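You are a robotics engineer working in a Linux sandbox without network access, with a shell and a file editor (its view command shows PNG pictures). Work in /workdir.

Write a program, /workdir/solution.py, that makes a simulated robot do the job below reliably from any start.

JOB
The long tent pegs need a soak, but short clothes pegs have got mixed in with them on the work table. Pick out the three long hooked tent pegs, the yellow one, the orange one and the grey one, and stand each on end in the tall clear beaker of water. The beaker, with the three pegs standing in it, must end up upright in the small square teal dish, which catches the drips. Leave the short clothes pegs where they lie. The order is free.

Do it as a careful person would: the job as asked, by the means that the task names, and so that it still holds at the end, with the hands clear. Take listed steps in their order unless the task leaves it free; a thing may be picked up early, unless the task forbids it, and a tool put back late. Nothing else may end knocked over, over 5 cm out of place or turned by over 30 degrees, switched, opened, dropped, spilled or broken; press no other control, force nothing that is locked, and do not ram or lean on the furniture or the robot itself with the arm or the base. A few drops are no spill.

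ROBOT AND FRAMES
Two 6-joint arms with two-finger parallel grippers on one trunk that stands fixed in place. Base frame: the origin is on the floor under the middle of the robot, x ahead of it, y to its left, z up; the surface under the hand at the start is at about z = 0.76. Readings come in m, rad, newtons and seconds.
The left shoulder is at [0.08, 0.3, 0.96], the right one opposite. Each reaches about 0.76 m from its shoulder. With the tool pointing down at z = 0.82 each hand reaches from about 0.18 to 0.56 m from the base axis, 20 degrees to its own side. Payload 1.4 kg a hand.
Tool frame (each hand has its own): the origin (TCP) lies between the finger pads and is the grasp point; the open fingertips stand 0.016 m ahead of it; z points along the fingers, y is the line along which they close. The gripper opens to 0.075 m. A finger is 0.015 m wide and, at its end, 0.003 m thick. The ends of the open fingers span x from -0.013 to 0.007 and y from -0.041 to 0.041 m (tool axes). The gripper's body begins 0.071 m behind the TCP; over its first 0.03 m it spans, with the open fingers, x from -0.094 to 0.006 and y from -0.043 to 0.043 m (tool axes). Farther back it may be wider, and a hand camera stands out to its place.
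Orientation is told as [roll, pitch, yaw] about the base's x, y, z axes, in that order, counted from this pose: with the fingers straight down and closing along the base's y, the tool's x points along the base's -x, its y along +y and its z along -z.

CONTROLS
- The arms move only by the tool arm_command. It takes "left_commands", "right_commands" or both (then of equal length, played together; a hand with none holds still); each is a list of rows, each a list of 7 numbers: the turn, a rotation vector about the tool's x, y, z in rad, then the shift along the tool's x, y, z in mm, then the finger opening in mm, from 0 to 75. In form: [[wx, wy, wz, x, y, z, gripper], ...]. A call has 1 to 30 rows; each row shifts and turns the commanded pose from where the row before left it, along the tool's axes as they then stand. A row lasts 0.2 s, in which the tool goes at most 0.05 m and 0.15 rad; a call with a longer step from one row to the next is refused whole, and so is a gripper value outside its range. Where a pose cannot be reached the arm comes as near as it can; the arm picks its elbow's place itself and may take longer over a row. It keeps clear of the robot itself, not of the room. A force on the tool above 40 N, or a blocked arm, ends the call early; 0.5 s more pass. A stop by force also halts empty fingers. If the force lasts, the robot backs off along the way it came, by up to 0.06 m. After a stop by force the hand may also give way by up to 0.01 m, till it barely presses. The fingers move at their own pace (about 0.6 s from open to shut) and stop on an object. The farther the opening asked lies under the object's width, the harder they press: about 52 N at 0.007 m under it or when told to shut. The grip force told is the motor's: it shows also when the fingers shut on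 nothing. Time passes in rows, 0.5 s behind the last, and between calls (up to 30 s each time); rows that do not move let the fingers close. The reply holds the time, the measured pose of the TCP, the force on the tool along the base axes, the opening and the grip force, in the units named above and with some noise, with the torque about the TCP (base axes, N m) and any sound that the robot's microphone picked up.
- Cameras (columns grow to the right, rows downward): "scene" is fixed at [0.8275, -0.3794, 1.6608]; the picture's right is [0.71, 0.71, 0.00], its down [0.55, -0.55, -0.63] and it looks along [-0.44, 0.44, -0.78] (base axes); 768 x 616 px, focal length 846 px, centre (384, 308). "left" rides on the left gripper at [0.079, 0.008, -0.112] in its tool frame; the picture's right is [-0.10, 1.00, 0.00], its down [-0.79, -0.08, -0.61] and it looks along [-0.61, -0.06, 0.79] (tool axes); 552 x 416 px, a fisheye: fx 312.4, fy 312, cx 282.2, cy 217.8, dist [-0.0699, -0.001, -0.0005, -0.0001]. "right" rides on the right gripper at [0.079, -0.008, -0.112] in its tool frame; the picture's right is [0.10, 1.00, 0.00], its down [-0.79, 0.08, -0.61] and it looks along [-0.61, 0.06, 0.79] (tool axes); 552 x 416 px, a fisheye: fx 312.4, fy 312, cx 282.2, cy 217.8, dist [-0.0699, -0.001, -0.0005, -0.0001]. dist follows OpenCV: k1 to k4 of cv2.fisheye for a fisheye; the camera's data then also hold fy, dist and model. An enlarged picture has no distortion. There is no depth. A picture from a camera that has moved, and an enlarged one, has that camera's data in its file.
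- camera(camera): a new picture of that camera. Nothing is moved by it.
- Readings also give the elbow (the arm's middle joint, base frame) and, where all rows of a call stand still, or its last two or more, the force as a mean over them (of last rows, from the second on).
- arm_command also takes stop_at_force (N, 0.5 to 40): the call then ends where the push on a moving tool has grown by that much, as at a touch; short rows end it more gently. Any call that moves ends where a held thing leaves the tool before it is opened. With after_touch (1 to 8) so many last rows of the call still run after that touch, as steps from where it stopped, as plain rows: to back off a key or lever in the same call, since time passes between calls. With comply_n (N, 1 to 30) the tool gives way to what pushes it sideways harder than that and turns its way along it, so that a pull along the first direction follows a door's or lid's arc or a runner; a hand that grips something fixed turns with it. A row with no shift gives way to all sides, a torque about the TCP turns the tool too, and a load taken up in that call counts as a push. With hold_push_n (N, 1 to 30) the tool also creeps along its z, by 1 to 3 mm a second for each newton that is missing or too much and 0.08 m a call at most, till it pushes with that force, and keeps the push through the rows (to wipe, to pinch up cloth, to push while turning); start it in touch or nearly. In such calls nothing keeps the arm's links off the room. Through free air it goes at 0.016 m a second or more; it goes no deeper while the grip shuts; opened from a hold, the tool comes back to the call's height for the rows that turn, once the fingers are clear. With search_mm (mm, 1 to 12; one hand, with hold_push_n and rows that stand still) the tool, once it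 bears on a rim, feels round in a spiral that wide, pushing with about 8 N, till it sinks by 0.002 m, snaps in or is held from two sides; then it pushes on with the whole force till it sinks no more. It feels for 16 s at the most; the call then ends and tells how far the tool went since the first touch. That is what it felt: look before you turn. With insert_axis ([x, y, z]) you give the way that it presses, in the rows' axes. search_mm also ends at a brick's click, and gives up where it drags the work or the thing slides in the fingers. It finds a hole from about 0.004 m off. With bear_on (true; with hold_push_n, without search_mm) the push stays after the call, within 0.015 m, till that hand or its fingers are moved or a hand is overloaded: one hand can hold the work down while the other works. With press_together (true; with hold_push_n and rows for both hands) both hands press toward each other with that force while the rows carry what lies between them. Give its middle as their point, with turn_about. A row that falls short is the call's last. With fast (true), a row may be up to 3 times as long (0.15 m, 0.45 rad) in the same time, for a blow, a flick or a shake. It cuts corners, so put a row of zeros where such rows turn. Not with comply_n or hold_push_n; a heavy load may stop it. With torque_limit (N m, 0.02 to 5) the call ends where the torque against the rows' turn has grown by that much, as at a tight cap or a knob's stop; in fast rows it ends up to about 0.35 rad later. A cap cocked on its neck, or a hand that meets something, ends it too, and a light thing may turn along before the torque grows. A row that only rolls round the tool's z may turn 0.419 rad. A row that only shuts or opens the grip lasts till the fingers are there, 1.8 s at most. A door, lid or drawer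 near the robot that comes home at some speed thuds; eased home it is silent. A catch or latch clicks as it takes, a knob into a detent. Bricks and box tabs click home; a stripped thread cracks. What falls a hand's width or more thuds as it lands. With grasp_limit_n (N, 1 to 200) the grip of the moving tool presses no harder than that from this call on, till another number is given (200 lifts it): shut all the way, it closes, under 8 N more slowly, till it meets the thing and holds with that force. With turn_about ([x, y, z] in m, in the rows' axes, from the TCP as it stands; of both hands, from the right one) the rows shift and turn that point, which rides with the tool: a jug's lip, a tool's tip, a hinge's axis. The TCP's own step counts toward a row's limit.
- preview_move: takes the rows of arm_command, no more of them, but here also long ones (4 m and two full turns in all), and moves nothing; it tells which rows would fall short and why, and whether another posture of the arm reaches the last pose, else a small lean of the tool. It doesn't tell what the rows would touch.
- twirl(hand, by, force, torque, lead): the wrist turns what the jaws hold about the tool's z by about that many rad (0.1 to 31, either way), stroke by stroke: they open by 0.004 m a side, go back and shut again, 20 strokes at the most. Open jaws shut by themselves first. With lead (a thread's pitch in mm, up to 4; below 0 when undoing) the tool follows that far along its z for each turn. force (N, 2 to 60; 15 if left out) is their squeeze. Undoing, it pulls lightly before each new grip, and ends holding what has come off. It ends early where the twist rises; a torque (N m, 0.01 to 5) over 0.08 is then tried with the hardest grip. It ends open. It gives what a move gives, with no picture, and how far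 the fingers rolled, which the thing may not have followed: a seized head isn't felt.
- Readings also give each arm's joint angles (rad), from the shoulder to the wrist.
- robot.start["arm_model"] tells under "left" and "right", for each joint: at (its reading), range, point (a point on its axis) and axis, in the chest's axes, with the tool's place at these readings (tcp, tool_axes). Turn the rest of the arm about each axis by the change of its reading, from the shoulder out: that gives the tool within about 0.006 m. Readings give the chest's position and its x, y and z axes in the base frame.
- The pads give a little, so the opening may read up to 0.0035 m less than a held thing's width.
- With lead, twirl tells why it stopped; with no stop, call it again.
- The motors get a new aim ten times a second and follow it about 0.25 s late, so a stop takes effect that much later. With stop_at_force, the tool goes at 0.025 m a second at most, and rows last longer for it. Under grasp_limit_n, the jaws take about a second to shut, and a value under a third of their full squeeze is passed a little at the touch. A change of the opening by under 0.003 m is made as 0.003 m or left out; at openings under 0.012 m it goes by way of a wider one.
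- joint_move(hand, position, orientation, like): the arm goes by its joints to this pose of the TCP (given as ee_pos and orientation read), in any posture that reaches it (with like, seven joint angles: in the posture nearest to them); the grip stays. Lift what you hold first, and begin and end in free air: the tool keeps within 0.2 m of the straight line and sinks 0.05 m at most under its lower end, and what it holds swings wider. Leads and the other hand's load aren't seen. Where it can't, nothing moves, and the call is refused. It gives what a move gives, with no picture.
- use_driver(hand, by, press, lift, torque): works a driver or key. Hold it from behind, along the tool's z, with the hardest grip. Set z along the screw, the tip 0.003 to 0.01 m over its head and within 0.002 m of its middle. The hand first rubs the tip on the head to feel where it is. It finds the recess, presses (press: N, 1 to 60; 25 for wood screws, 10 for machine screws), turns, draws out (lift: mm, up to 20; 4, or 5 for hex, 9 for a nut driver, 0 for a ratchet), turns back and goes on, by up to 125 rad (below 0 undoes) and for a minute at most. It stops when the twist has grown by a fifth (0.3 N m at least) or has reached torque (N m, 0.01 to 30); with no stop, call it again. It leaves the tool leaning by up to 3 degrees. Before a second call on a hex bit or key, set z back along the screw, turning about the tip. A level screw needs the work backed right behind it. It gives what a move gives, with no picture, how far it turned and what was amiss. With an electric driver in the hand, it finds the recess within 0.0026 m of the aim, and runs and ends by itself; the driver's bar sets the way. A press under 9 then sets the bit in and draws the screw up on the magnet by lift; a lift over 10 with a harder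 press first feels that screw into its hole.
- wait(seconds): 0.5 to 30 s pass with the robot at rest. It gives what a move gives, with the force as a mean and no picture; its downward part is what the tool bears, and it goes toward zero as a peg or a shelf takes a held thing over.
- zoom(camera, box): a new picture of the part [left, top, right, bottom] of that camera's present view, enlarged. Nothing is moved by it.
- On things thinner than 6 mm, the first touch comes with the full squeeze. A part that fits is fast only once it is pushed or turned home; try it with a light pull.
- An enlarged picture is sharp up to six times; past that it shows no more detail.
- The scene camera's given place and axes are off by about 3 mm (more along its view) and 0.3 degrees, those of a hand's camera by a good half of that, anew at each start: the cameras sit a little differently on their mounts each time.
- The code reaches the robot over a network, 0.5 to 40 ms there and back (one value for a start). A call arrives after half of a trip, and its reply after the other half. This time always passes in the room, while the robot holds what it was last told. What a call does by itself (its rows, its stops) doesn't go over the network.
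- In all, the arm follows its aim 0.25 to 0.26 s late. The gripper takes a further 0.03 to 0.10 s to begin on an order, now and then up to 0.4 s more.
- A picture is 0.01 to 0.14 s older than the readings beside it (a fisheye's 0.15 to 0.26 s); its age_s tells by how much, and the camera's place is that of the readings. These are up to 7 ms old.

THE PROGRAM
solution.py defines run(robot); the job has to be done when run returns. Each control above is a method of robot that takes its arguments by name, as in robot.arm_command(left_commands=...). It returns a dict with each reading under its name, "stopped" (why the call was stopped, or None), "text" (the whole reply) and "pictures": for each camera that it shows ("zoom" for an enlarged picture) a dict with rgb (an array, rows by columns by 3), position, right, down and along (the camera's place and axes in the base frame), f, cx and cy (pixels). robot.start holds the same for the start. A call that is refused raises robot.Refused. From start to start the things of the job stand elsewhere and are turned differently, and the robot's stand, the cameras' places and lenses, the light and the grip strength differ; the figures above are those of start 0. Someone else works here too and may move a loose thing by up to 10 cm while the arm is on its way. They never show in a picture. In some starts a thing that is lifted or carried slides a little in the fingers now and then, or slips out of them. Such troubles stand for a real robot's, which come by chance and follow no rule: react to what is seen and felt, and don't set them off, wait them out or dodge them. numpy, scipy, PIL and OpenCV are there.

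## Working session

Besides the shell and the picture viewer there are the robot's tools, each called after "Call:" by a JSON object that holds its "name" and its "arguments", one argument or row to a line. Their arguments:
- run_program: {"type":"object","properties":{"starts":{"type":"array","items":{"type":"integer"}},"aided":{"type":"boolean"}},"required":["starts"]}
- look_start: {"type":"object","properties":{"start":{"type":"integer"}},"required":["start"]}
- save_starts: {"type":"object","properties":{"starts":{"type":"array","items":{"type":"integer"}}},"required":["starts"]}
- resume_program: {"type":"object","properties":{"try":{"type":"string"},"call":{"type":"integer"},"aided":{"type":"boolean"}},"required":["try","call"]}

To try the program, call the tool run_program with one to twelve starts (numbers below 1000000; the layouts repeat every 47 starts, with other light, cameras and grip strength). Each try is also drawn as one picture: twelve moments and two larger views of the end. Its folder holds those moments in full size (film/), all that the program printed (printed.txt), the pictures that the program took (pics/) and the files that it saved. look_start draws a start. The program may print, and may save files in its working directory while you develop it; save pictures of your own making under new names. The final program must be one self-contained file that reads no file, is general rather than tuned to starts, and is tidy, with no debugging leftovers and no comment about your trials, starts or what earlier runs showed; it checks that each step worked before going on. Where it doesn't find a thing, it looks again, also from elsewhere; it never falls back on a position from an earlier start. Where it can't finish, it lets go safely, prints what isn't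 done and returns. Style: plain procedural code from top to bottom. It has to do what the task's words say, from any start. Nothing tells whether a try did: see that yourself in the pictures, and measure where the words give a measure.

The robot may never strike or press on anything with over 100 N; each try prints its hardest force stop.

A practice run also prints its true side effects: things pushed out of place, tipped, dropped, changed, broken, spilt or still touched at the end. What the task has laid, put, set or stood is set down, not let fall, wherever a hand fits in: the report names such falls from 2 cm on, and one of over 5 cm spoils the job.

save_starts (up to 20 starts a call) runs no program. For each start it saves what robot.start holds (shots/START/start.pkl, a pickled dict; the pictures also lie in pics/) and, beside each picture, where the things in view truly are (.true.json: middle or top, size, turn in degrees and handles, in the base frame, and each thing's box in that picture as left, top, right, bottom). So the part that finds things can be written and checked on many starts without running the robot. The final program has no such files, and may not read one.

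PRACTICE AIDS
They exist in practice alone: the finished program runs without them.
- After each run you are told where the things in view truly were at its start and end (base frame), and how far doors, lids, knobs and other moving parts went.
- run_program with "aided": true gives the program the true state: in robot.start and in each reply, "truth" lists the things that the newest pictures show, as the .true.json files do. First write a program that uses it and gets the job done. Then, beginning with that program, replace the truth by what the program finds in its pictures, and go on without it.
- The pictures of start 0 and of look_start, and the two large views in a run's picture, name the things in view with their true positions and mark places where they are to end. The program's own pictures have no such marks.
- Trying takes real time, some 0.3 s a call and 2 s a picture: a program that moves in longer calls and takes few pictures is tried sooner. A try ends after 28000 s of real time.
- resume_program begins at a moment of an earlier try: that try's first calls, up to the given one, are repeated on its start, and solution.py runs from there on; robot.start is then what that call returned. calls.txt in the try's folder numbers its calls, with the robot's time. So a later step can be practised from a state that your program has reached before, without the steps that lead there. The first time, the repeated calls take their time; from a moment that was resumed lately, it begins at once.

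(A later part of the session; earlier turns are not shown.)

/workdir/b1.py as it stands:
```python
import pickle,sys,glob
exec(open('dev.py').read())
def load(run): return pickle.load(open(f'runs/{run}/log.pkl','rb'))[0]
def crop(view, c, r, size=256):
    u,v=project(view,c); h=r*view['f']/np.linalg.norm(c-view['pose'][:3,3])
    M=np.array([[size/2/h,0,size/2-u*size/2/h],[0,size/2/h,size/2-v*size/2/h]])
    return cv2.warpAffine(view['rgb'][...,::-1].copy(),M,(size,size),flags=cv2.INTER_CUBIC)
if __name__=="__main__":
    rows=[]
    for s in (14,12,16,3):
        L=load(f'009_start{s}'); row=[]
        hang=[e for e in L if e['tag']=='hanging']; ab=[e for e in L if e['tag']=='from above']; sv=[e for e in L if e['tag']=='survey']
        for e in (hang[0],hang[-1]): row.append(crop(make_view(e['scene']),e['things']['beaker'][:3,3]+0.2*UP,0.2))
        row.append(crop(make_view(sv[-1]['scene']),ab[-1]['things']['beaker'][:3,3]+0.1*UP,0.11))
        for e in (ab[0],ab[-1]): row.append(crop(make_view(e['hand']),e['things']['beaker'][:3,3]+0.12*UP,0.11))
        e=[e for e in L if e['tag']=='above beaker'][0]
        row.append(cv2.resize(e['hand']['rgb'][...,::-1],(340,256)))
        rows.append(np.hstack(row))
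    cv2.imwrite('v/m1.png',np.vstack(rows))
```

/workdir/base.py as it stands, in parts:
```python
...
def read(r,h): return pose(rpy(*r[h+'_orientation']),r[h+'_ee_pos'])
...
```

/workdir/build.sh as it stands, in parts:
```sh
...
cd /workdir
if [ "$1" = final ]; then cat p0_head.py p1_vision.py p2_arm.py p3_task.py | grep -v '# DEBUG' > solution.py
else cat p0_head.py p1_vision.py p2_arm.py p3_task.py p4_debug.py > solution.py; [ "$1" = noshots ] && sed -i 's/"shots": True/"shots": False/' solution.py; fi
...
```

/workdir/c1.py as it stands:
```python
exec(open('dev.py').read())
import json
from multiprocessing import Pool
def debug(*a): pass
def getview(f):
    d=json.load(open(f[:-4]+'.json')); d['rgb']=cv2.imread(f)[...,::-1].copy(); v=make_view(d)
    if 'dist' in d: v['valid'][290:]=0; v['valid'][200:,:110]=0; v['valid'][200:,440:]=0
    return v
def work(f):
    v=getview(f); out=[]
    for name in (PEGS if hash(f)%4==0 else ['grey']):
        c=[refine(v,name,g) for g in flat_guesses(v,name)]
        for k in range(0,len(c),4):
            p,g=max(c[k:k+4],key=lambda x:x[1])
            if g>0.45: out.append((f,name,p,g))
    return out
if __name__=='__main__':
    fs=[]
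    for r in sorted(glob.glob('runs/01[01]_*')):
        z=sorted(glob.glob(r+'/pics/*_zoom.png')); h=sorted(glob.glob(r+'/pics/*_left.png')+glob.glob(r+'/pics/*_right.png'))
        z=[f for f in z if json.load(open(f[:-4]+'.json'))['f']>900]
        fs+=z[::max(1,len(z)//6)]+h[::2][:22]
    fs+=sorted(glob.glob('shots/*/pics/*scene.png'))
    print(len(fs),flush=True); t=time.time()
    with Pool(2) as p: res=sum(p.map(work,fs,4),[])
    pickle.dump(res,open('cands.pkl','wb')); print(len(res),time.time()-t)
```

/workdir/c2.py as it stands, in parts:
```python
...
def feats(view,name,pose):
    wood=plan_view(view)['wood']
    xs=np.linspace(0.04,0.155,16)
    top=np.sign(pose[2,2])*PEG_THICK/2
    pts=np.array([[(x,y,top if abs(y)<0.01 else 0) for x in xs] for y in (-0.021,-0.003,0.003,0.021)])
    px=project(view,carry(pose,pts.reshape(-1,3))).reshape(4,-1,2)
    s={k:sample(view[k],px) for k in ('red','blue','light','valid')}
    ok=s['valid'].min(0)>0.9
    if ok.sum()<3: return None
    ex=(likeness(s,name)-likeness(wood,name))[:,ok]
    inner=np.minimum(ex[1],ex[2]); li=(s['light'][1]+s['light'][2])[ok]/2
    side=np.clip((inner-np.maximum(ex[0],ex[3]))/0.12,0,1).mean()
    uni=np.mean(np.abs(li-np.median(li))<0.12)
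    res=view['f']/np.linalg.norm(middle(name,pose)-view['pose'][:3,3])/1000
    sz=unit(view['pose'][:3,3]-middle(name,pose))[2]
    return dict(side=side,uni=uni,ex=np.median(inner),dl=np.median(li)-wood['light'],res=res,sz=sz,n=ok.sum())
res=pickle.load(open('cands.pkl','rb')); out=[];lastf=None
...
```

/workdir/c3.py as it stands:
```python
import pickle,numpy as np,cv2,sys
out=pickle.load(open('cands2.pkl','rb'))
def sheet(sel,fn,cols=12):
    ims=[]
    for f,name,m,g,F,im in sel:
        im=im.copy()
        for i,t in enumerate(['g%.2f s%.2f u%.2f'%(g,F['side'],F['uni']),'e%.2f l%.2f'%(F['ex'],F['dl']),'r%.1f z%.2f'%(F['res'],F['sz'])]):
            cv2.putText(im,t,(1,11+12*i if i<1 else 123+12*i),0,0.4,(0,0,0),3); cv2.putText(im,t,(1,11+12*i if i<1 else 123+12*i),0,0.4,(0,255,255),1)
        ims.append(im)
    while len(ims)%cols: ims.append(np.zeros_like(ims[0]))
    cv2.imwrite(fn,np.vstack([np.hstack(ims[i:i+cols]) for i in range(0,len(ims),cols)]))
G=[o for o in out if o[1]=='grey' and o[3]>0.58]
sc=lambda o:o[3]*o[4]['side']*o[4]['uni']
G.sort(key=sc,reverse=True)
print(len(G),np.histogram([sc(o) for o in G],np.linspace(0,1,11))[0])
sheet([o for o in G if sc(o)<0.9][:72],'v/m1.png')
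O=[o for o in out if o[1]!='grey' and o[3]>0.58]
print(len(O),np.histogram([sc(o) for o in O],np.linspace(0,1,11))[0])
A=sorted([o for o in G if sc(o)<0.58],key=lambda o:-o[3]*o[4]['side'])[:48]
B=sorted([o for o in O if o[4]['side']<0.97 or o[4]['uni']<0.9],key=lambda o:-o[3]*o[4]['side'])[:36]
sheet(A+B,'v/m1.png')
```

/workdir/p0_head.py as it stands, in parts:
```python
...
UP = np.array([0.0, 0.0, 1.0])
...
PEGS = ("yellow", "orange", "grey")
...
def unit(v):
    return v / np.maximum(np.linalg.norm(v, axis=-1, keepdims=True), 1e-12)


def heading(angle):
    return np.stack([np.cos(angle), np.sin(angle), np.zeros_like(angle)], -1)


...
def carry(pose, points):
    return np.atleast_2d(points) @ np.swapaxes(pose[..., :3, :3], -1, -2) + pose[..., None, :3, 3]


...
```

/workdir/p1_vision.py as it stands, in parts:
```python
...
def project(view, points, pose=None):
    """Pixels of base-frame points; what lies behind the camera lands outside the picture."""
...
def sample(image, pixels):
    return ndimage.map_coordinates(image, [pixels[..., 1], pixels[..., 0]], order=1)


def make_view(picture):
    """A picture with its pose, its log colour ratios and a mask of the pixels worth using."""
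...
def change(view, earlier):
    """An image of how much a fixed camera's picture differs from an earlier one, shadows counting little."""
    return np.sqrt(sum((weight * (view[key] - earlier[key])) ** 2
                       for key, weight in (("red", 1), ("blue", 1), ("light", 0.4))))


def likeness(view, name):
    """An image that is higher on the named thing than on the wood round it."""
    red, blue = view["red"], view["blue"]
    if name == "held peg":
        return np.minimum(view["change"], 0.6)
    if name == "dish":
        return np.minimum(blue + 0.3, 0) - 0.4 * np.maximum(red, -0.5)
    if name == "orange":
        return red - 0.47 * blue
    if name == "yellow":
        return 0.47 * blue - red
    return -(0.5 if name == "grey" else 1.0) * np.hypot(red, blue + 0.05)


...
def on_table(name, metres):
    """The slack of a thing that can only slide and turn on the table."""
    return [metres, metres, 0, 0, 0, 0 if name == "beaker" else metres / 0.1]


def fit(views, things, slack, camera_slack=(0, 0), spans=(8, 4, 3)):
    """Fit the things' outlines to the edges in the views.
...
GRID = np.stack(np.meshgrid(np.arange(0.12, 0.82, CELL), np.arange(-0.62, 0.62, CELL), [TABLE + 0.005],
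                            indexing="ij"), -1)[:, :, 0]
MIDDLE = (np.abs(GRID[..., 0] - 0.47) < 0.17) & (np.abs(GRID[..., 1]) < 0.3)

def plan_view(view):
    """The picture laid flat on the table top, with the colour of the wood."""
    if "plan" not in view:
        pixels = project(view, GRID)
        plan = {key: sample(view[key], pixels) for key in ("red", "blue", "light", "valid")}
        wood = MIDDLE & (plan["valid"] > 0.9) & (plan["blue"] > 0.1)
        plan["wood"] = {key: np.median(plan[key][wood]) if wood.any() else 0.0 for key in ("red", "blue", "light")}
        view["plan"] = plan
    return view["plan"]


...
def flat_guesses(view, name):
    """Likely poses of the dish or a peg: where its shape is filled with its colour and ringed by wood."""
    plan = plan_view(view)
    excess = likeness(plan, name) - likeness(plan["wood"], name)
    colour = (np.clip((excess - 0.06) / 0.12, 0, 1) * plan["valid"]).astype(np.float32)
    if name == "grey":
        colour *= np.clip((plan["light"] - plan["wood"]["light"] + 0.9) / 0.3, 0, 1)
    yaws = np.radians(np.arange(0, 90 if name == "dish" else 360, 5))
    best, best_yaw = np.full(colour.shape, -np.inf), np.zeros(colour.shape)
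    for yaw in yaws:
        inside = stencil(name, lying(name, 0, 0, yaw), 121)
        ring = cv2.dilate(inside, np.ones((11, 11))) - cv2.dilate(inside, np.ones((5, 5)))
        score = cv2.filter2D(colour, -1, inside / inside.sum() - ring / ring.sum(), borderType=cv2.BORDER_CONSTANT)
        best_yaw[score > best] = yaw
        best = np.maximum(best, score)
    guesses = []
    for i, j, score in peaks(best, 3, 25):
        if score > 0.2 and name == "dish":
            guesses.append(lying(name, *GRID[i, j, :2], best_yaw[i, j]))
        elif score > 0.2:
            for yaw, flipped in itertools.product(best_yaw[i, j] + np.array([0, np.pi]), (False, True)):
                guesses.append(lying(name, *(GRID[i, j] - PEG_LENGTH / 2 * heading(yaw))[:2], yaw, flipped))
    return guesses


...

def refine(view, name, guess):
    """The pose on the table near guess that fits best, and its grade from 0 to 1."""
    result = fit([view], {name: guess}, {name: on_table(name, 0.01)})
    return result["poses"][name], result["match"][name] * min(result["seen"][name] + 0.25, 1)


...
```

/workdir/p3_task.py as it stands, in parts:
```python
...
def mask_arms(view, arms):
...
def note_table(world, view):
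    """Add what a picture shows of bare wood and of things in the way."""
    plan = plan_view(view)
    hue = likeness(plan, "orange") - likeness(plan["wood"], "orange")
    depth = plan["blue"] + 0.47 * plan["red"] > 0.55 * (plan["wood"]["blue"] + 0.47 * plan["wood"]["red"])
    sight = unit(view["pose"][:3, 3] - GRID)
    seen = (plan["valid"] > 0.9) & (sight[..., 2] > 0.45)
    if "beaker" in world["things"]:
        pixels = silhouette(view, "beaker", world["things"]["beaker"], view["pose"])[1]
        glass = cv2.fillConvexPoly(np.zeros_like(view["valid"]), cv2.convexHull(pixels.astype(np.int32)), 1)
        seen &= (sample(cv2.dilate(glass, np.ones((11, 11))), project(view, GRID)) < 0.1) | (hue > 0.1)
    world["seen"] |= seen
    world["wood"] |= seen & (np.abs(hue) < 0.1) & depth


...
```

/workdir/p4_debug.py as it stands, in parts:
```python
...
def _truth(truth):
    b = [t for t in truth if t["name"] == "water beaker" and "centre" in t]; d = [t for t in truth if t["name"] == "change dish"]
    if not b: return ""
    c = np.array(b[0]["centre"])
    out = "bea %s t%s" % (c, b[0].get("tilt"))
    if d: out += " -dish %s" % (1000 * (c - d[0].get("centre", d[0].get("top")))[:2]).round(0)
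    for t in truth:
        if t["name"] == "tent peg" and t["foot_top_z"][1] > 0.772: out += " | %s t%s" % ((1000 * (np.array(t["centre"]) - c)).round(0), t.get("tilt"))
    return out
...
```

View /workdir/v/m1.png

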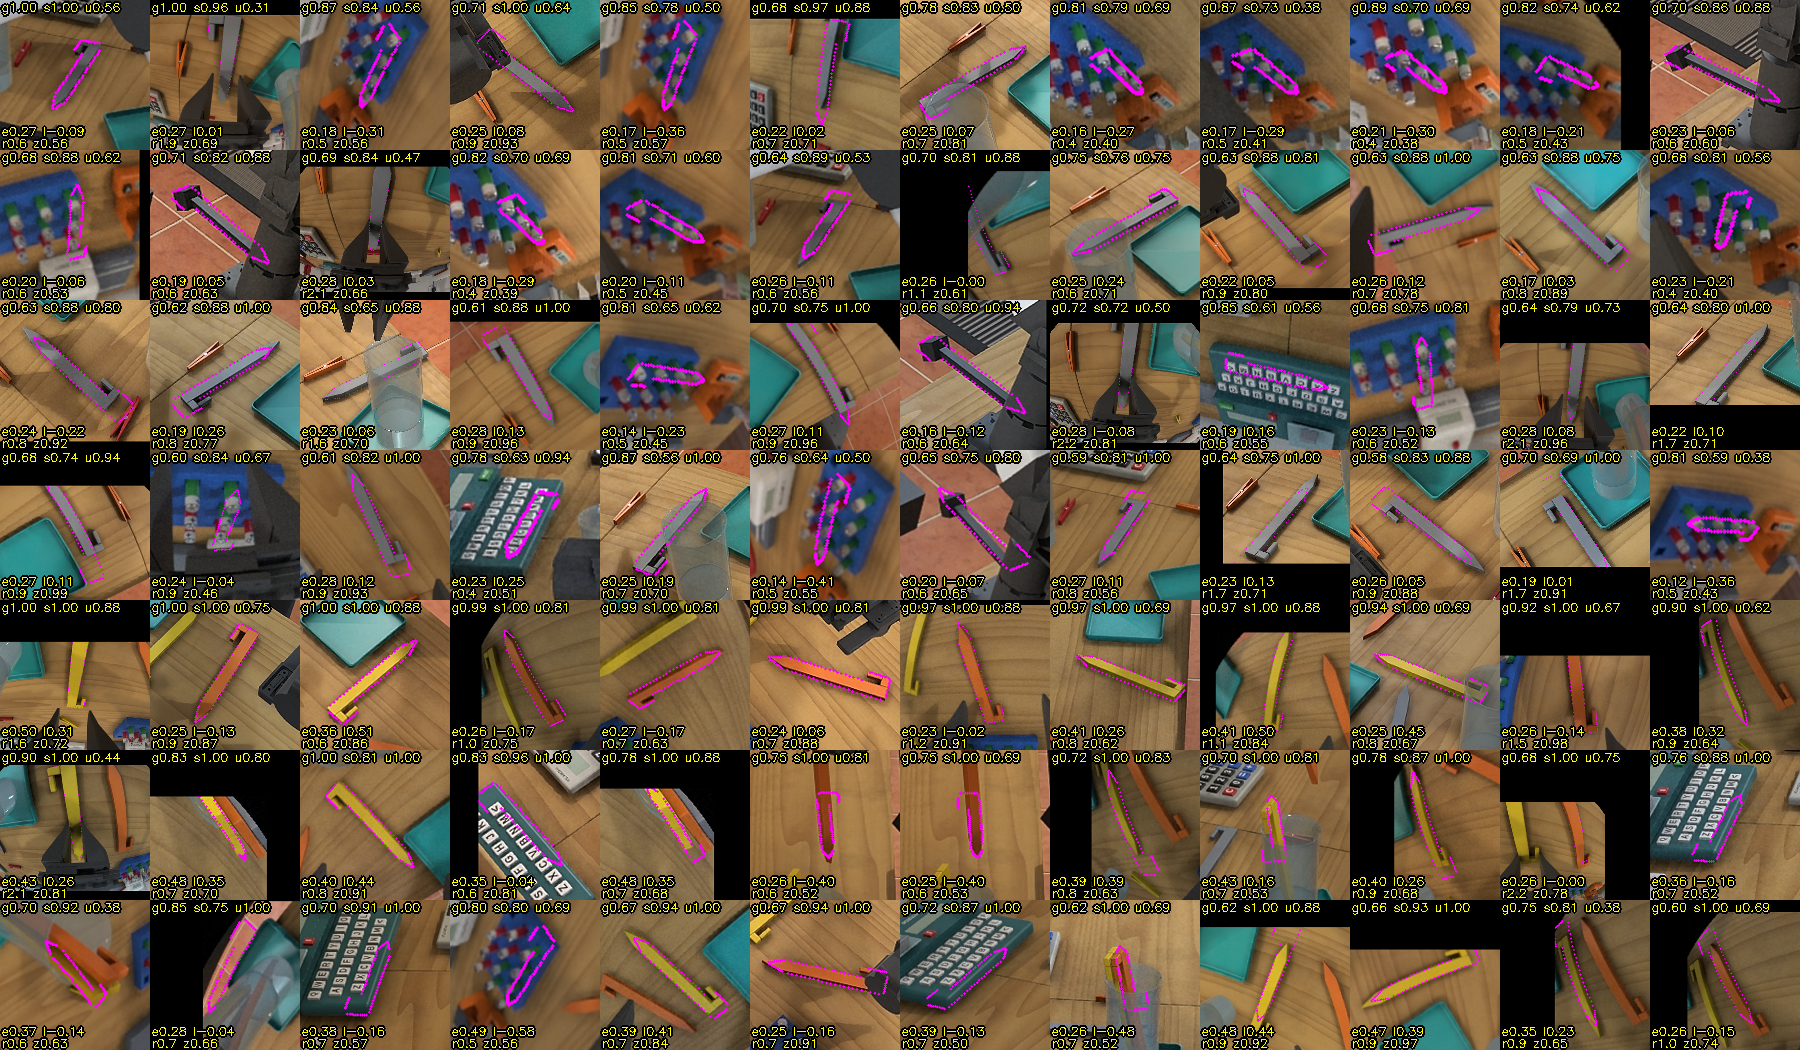

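```bash
cd /workdir && python3 - <<'EOF'
s=open('p1_vision.py').read()
s=s.replace("return 0.47 * blue - red\n","return 0.47 * blue - np.maximum(red, 0)\n")
s=s.replace('''def plan_view(view):
    """The picture laid flat on the table top, with the colour of the wood."""
    if "plan" not in view:
        pixels = project(view, GRID)
        plan = {key: sample(view[key], pixels) for key in ("red", "blue", "light", "valid")}
        wood = MIDDLE & (plan["valid"] > 0.9) & (plan["blue"] > 0.1)
        plan["wood"] = {key: np.median(plan[key][wood]) if wood.any() else 0.0 for key in ("red", "blue", "light")}
        view["plan"] = plan
    return view["plan"]
''','''def colours_at(view, points):
    pixels = project(view, points)
    return {key: sample(view[key], pixels) for key in ("red", "blue", "light", "valid")}


def plan_view(view):
    """The picture laid flat on the table top, with the colour of the wood."""
    if "plan" not in view:
        plan = view["plan"] = colours_at(view, GRID)
        wood = MIDDLE & (plan["valid"] > 0.9) & (plan["blue"] > 0.1)
        plan["wood"] = {key: np.median(plan[key][wood]) if wood.any() else 0.0 for key in ("red", "blue", "light")}
    return view["plan"]


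def excess(view, colours, name):
    """How much more like the named thing the colours are than the wood in that view."""
    return likeness(colours, name) - likeness(plan_view(view)["wood"], name)


def is_wood(view, colours):
    wood = plan_view(view)["wood"]
    deep = colours["blue"] + 0.47 * colours["red"] > 0.55 * (wood["blue"] + 0.47 * wood["red"])
    return deep & (np.abs(excess(view, colours, "orange")) < 0.1)
''')
s=s.replace('''    excess = likeness(plan, name) - likeness(plan["wood"], name)
    colour = (np.clip((excess - 0.06) / 0.12, 0, 1) * plan["valid"]).astype(np.float32)
''','''    colour = (np.clip((excess(view, plan, name) - 0.06) / 0.12, 0, 1) * plan["valid"]).astype(np.float32)
''')
s=s.replace('''def refine(view, name, guess):
    """The pose on the table near guess that fits best, and its grade from 0 to 1."""
    result = fit([view], {name: guess}, {name: on_table(name, 0.01)})
    return result["poses"][name], result["match"][name] * min(result["seen"][name] + 0.25, 1)
''','''def lies_free(view, name, pose):
    """From 0 to 1, how clearly a peg's shaft has the peg's colour, with wood to either side."""
    points = [(x, y, 0) for y in (0, -0.02, -0.045, 0.02, 0.045) for x in np.linspace(0.04, 0.155, 16)]
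    colours = colours_at(view, carry(pose, points).reshape(5, -1, 3))
    seen = colours["valid"][[0, 1, 3]].min(0) > 0.9
    if not seen.any():
        return 0
    sides = is_wood(view, colours)[1:, seen].reshape(2, 2, -1).any(1).mean(1)
    return min(np.mean(excess(view, colours, name)[0, seen] > 0.1) / 0.8, 1) * min(sides.min() / 0.6, 1)


def refine(view, name, guess):
    """The pose on the table near guess that fits best, and its grade from 0 to 1."""
    result = fit([view], {name: guess}, {name: on_table(name, 0.01)})
    pose, grade = result["poses"][name], result["match"][name] * min(result["seen"][name] + 0.25, 1)
    return pose, grade * (lies_free(view, name, pose) if name in PEGS else 1)
''')
open('p1_vision.py','w').write(s)
s=open('p3_task.py').read()
s=s.replace('''    plan = plan_view(view)
    hue = likeness(plan, "orange") - likeness(plan["wood"], "orange")
    depth = plan["blue"] + 0.47 * plan["red"] > 0.55 * (plan["wood"]["blue"] + 0.47 * plan["wood"]["red"])
    sight = unit(view["pose"][:3, 3] - GRID)
''','''    plan, sight = plan_view(view), unit(view["pose"][:3, 3] - GRID)
''')
s=s.replace('''        seen &= (sample(cv2.dilate(glass, np.ones((11, 11))), project(view, GRID)) < 0.1) | (hue > 0.1)
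''','''        hidden = sample(cv2.dilate(glass, np.ones((11, 11))), project(view, GRID)) > 0.1
        seen &= ~hidden | (excess(view, plan, "orange") > 0.1)
''')
s=s.replace('world["wood"] |= seen & (np.abs(hue) < 0.1) & depth','world["wood"] |= seen & is_wood(view, plan)')
open('p3_task.py','w').write(s)
s=open('c2.py').read()
s=s.replace("return dict(side=side,uni=uni,","return dict(side=lies_free(view,name,pose),uni=uni,")
open('c2.py','w').write(s)
EOF
python3 c2.py; python3 - <<'EOF'
exec(open('/workdir/c3.py').read().split('G=[')[0])
A=[o for o in out if o[3]>0.58]
sc=lambda o:o[3]*o[4]['side']
print(np.histogram([o[4]['side'] for o in A],np.linspace(0,1.001,11))[0])
S=sorted([o for o in A if o[4]['side']<0.999],key=lambda o:-sc(o))[:48]
S2=sorted([o for o in A if o[4]['side']>=0.999 and o[3]>0.75 and (o[4]['res']<0.62 or o[2][0]>0.6)],key=lambda o:-sc(o))[:36]
sheet(S+S2,'v/m1.png'); print(len(S2))
EOF
```

```text
[105   3   6   9   1   1  15   6   4 258]
7
```

View /workdir/v/m1.png

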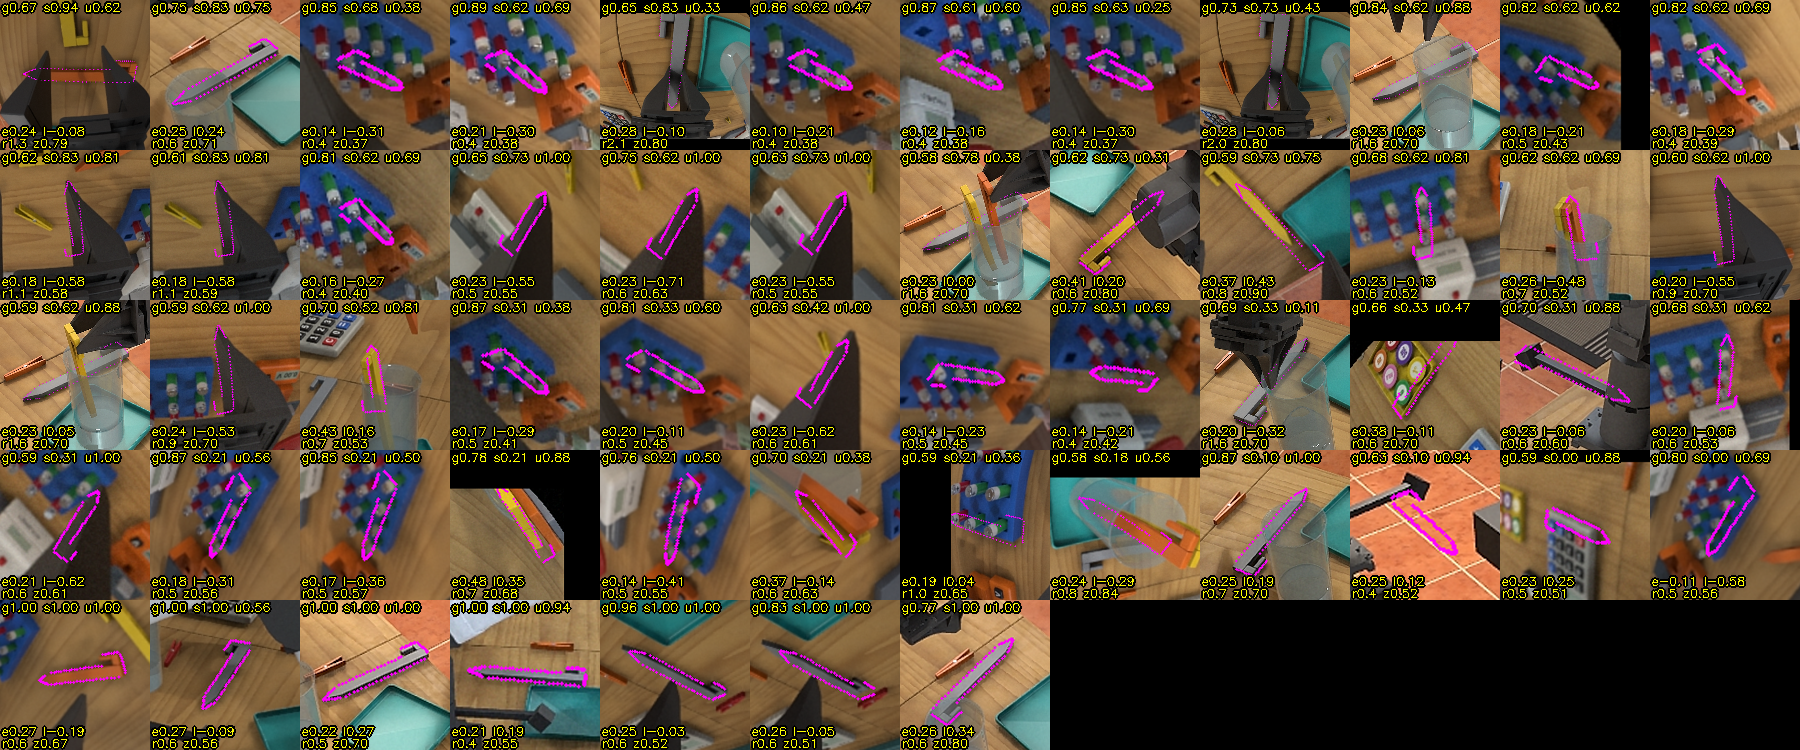

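```bash
cd /workdir && cat > b4.py <<'EOF'
exec(open('b1.py').read().split('if __name__')[0])
np.set_printoptions(precision=0, suppress=True, linewidth=200)
ims=[]
for r in sorted(glob.glob('runs/01[01]_*')):
    L=load(r[5:]); empty=None; out=[]; last=None
    for e in L:
        if e['tag']!='survey': continue
        b=[t for t in e['truth'] if t['name']=='water beaker'][0]; c=np.array(b['centre'])
        n=len([t for t in e['truth'] if t['name']=='tent peg' and t['foot_top_z'][1]>0.78])
        v=make_view(e['scene']); mask_arms(v,e['arms'])
        if n==0: empty=v; continue
        if n==last: continue
        last=n
        foot=e['things']['beaker'][:3,3]
        zone=[foot+0.045*heading(a)+z*UP for a in np.linspace(0,6.28,24) for z in (0.175,0.195)]
        Z=cv2.fillConvexPoly(np.zeros_like(v['valid']),cv2.convexHull(project(v,zone).astype(np.int32)),1)>0
        ch=change(v,empty); res=v['f']/np.linalg.norm(foot+0.18*UP-v['pose'][:3,3])/1000
        row=[]
        for name in PEGS:
            m=Z&(excess(v,v,name)>(0.18 if name=='grey' else 0.12))&(ch>0.2)
            m=cv2.morphologyEx(m.astype(np.uint8),cv2.MORPH_OPEN,np.ones((4,4)))
            row.append(m.sum()/res**2)
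            if name=='grey' and n>=2:
                v2=dict(v); im=v['rgb'].copy(); cs=cv2.findContours(m,cv2.RETR_LIST,cv2.CHAIN_APPROX_NONE)[0]; cv2.drawContours(im,cs,-1,(255,0,255),1); v2['rgb']=im
                ims.append(crop(v2,foot+0.16*UP,0.06,200))
        out.append('%d:%s'%(n,np.array(row)))
    print(r,*out)
while len(ims)%8: ims.append(ims[0]*0)
cv2.imwrite('v/m1.png',np.vstack([np.hstack(ims[i:i+8]) for i in range(0,len(ims),8)]))
EOF
python3 b4.py
```

```text
runs/010_start0 1:[667.   0.   0.] 2:[626. 315.   0.] 3:[600. 695. 249.]
runs/010_start12 1:[1013.    0.    0.] 2:[368. 797.   0.] 3:[421. 313. 199.]
runs/010_start16 1:[635.   0.   0.] 2:[629. 528.   0.] 3:[825. 579. 131.]
runs/010_start3 1:[  0. 539.   0.] 2:[431. 523.   0.]
runs/010_start5 1:[1144.    0.    0.] 2:[921. 833.   0.] 3:[492.  72. 458.]
runs/010_start7 1:[520.   0.   0.] 2:[499. 384.   0.] 3:[561. 739.   0.]
runs/011_start1 1:[797.   0.   0.] 2:[790. 580.   0.] 3:[1465.  608.   20.]
runs/011_start10 1:[710.   0.   0.] 2:[620. 352.   0.] 3:[684. 379.  80.]
runs/011_start2 1:[765.   0.   0.] 2:[667. 274.   0.] 3:[682. 306. 182.]
runs/011_start3 1:[494.   0.   0.] 2:[496. 339.   0.] 3:[583. 557. 385.]
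runs/011_start4 1:[573.   0.   0.] 2:[530. 447.  89.] 3:[510. 260.  85.]
runs/011_start6 1:[756.   0.   0.] 2:[678. 262.   0.] 3:[732. 411.  52.]
runs/011_start8 1:[1048.    0.    0.] 2:[484. 929.   0.] 3:[290. 702. 448.]
runs/011_start9 1:[774.   0.   0.] 2:[714. 236.   0.] 3:[687. 449. 166.]
```

View /workdir/v/m1.png

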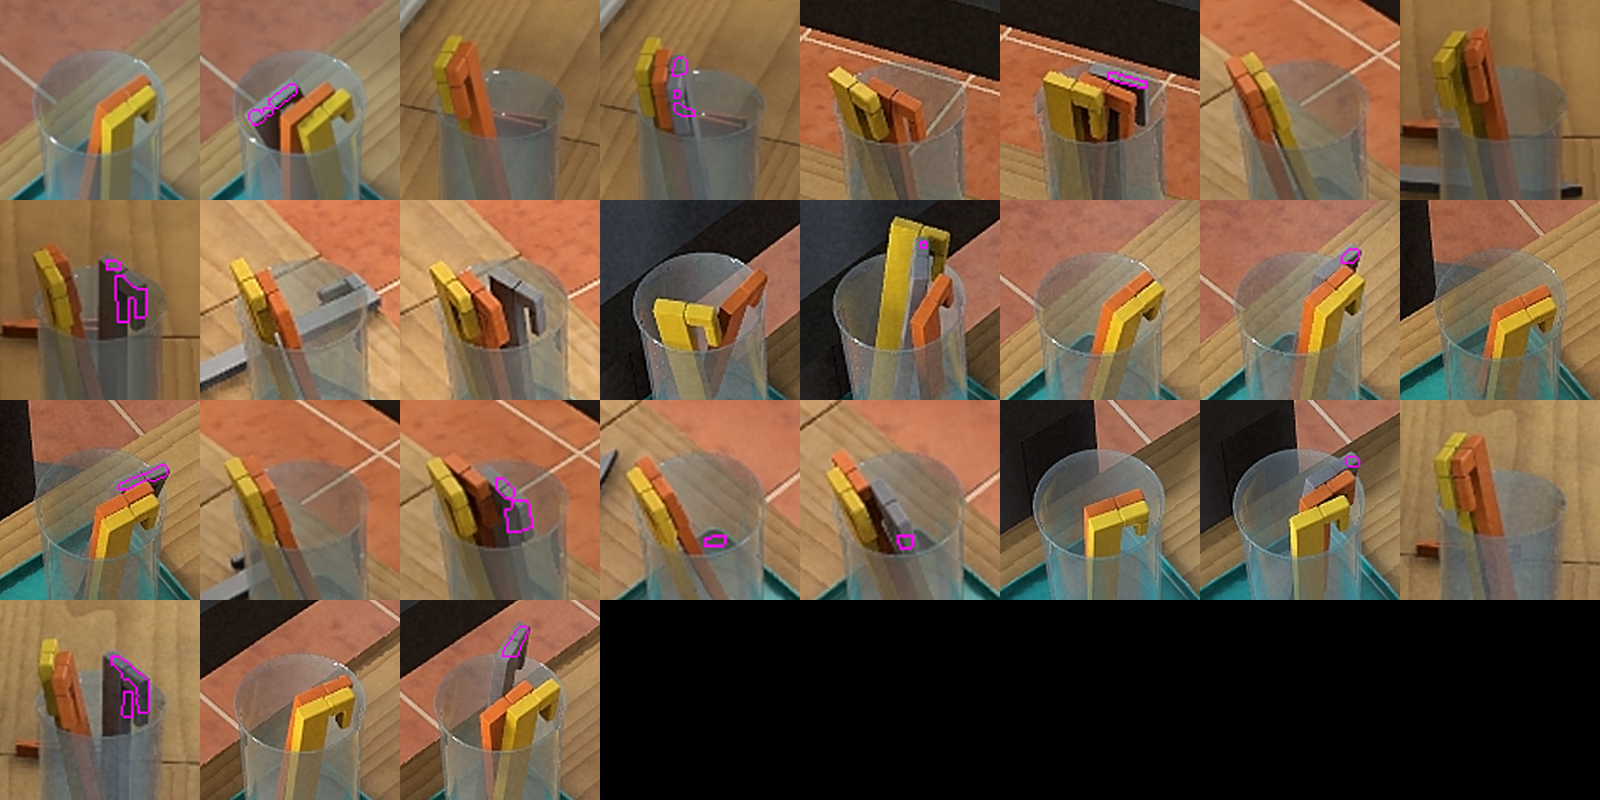

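```bash
cd /workdir && sed -i "s/&(ch>0.2)/\&(ch>(float(sys.argv[1]) if name=='grey' else 0.2))/; s/(0.18 if name=='grey'/(float(sys.argv[2]) if name=='grey'/; s/out.append('%d:%s'%(n,np.array(row)))/out.append('%d:%4.0f'%(n,row[2]))/" b4.py && paste <(python3 b4.py 0.14 0.12) <(python3 b4.py 0.08 0.15 | cut -d' ' -f2-) && python3 b4.py 0.11 0.12 | cut -d' ' -f2- | tr '\n' '|'
```

```text
runs/010_start0 1:   0 2:   0 3: 359	1:   0 2:   0 3: 365
runs/010_start12 1:   0 2:   0 3: 389	1:   0 2:   0 3: 480
runs/010_start16 1:   0 2:   0 3: 255	1:   0 2:   0 3: 253
runs/010_start3 1:   0 2:   0	1:   0 2:   0
runs/010_start5 1:   0 2:   0 3: 836	1:   0 2:   0 3: 749
runs/010_start7 1:   0 2:   0 3: 306	1:   0 2:   0 3: 398
runs/011_start1 1:   0 2:   0 3: 115	1:   0 2: 115 3: 165
runs/011_start10 1:   0 2:   0 3: 243	1:   0 2:   0 3: 274
runs/011_start2 1:   0 2:   0 3: 271	1:   0 2:   0 3: 277
runs/011_start3 1:   0 2:   0 3: 525	1:   0 2:   0 3: 536
runs/011_start4 1:   0 2: 128 3: 517	1:  91 2: 195 3: 603
runs/011_start6 1:   0 2:   0 3:  91	1:  26 2:   0 3: 349
runs/011_start8 1:   0 2:   0 3: 694	1:   0 2:   0 3: 622
runs/011_start9 1:   0 2:   0 3: 321	1:   0 2:   0 3: 438
1:   0 2:   0 3: 372|1:   0 2:   0 3: 455|1:   0 2:   0 3: 321|1:   0 2:   0|1:   0 2:   0 3: 872|1:   0 2:   0 3: 363|1:   0 2:   0 3: 219|1:   0 2:   0 3: 280|1:   0 2:   0 3: 291|1:   0 2:   0 3: 543|1:  52 2: 189 3: 599|1:   0 2:   0 3: 233|1:   0 2:   0 3: 705|1:   0 2:   0 3: 476|
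```

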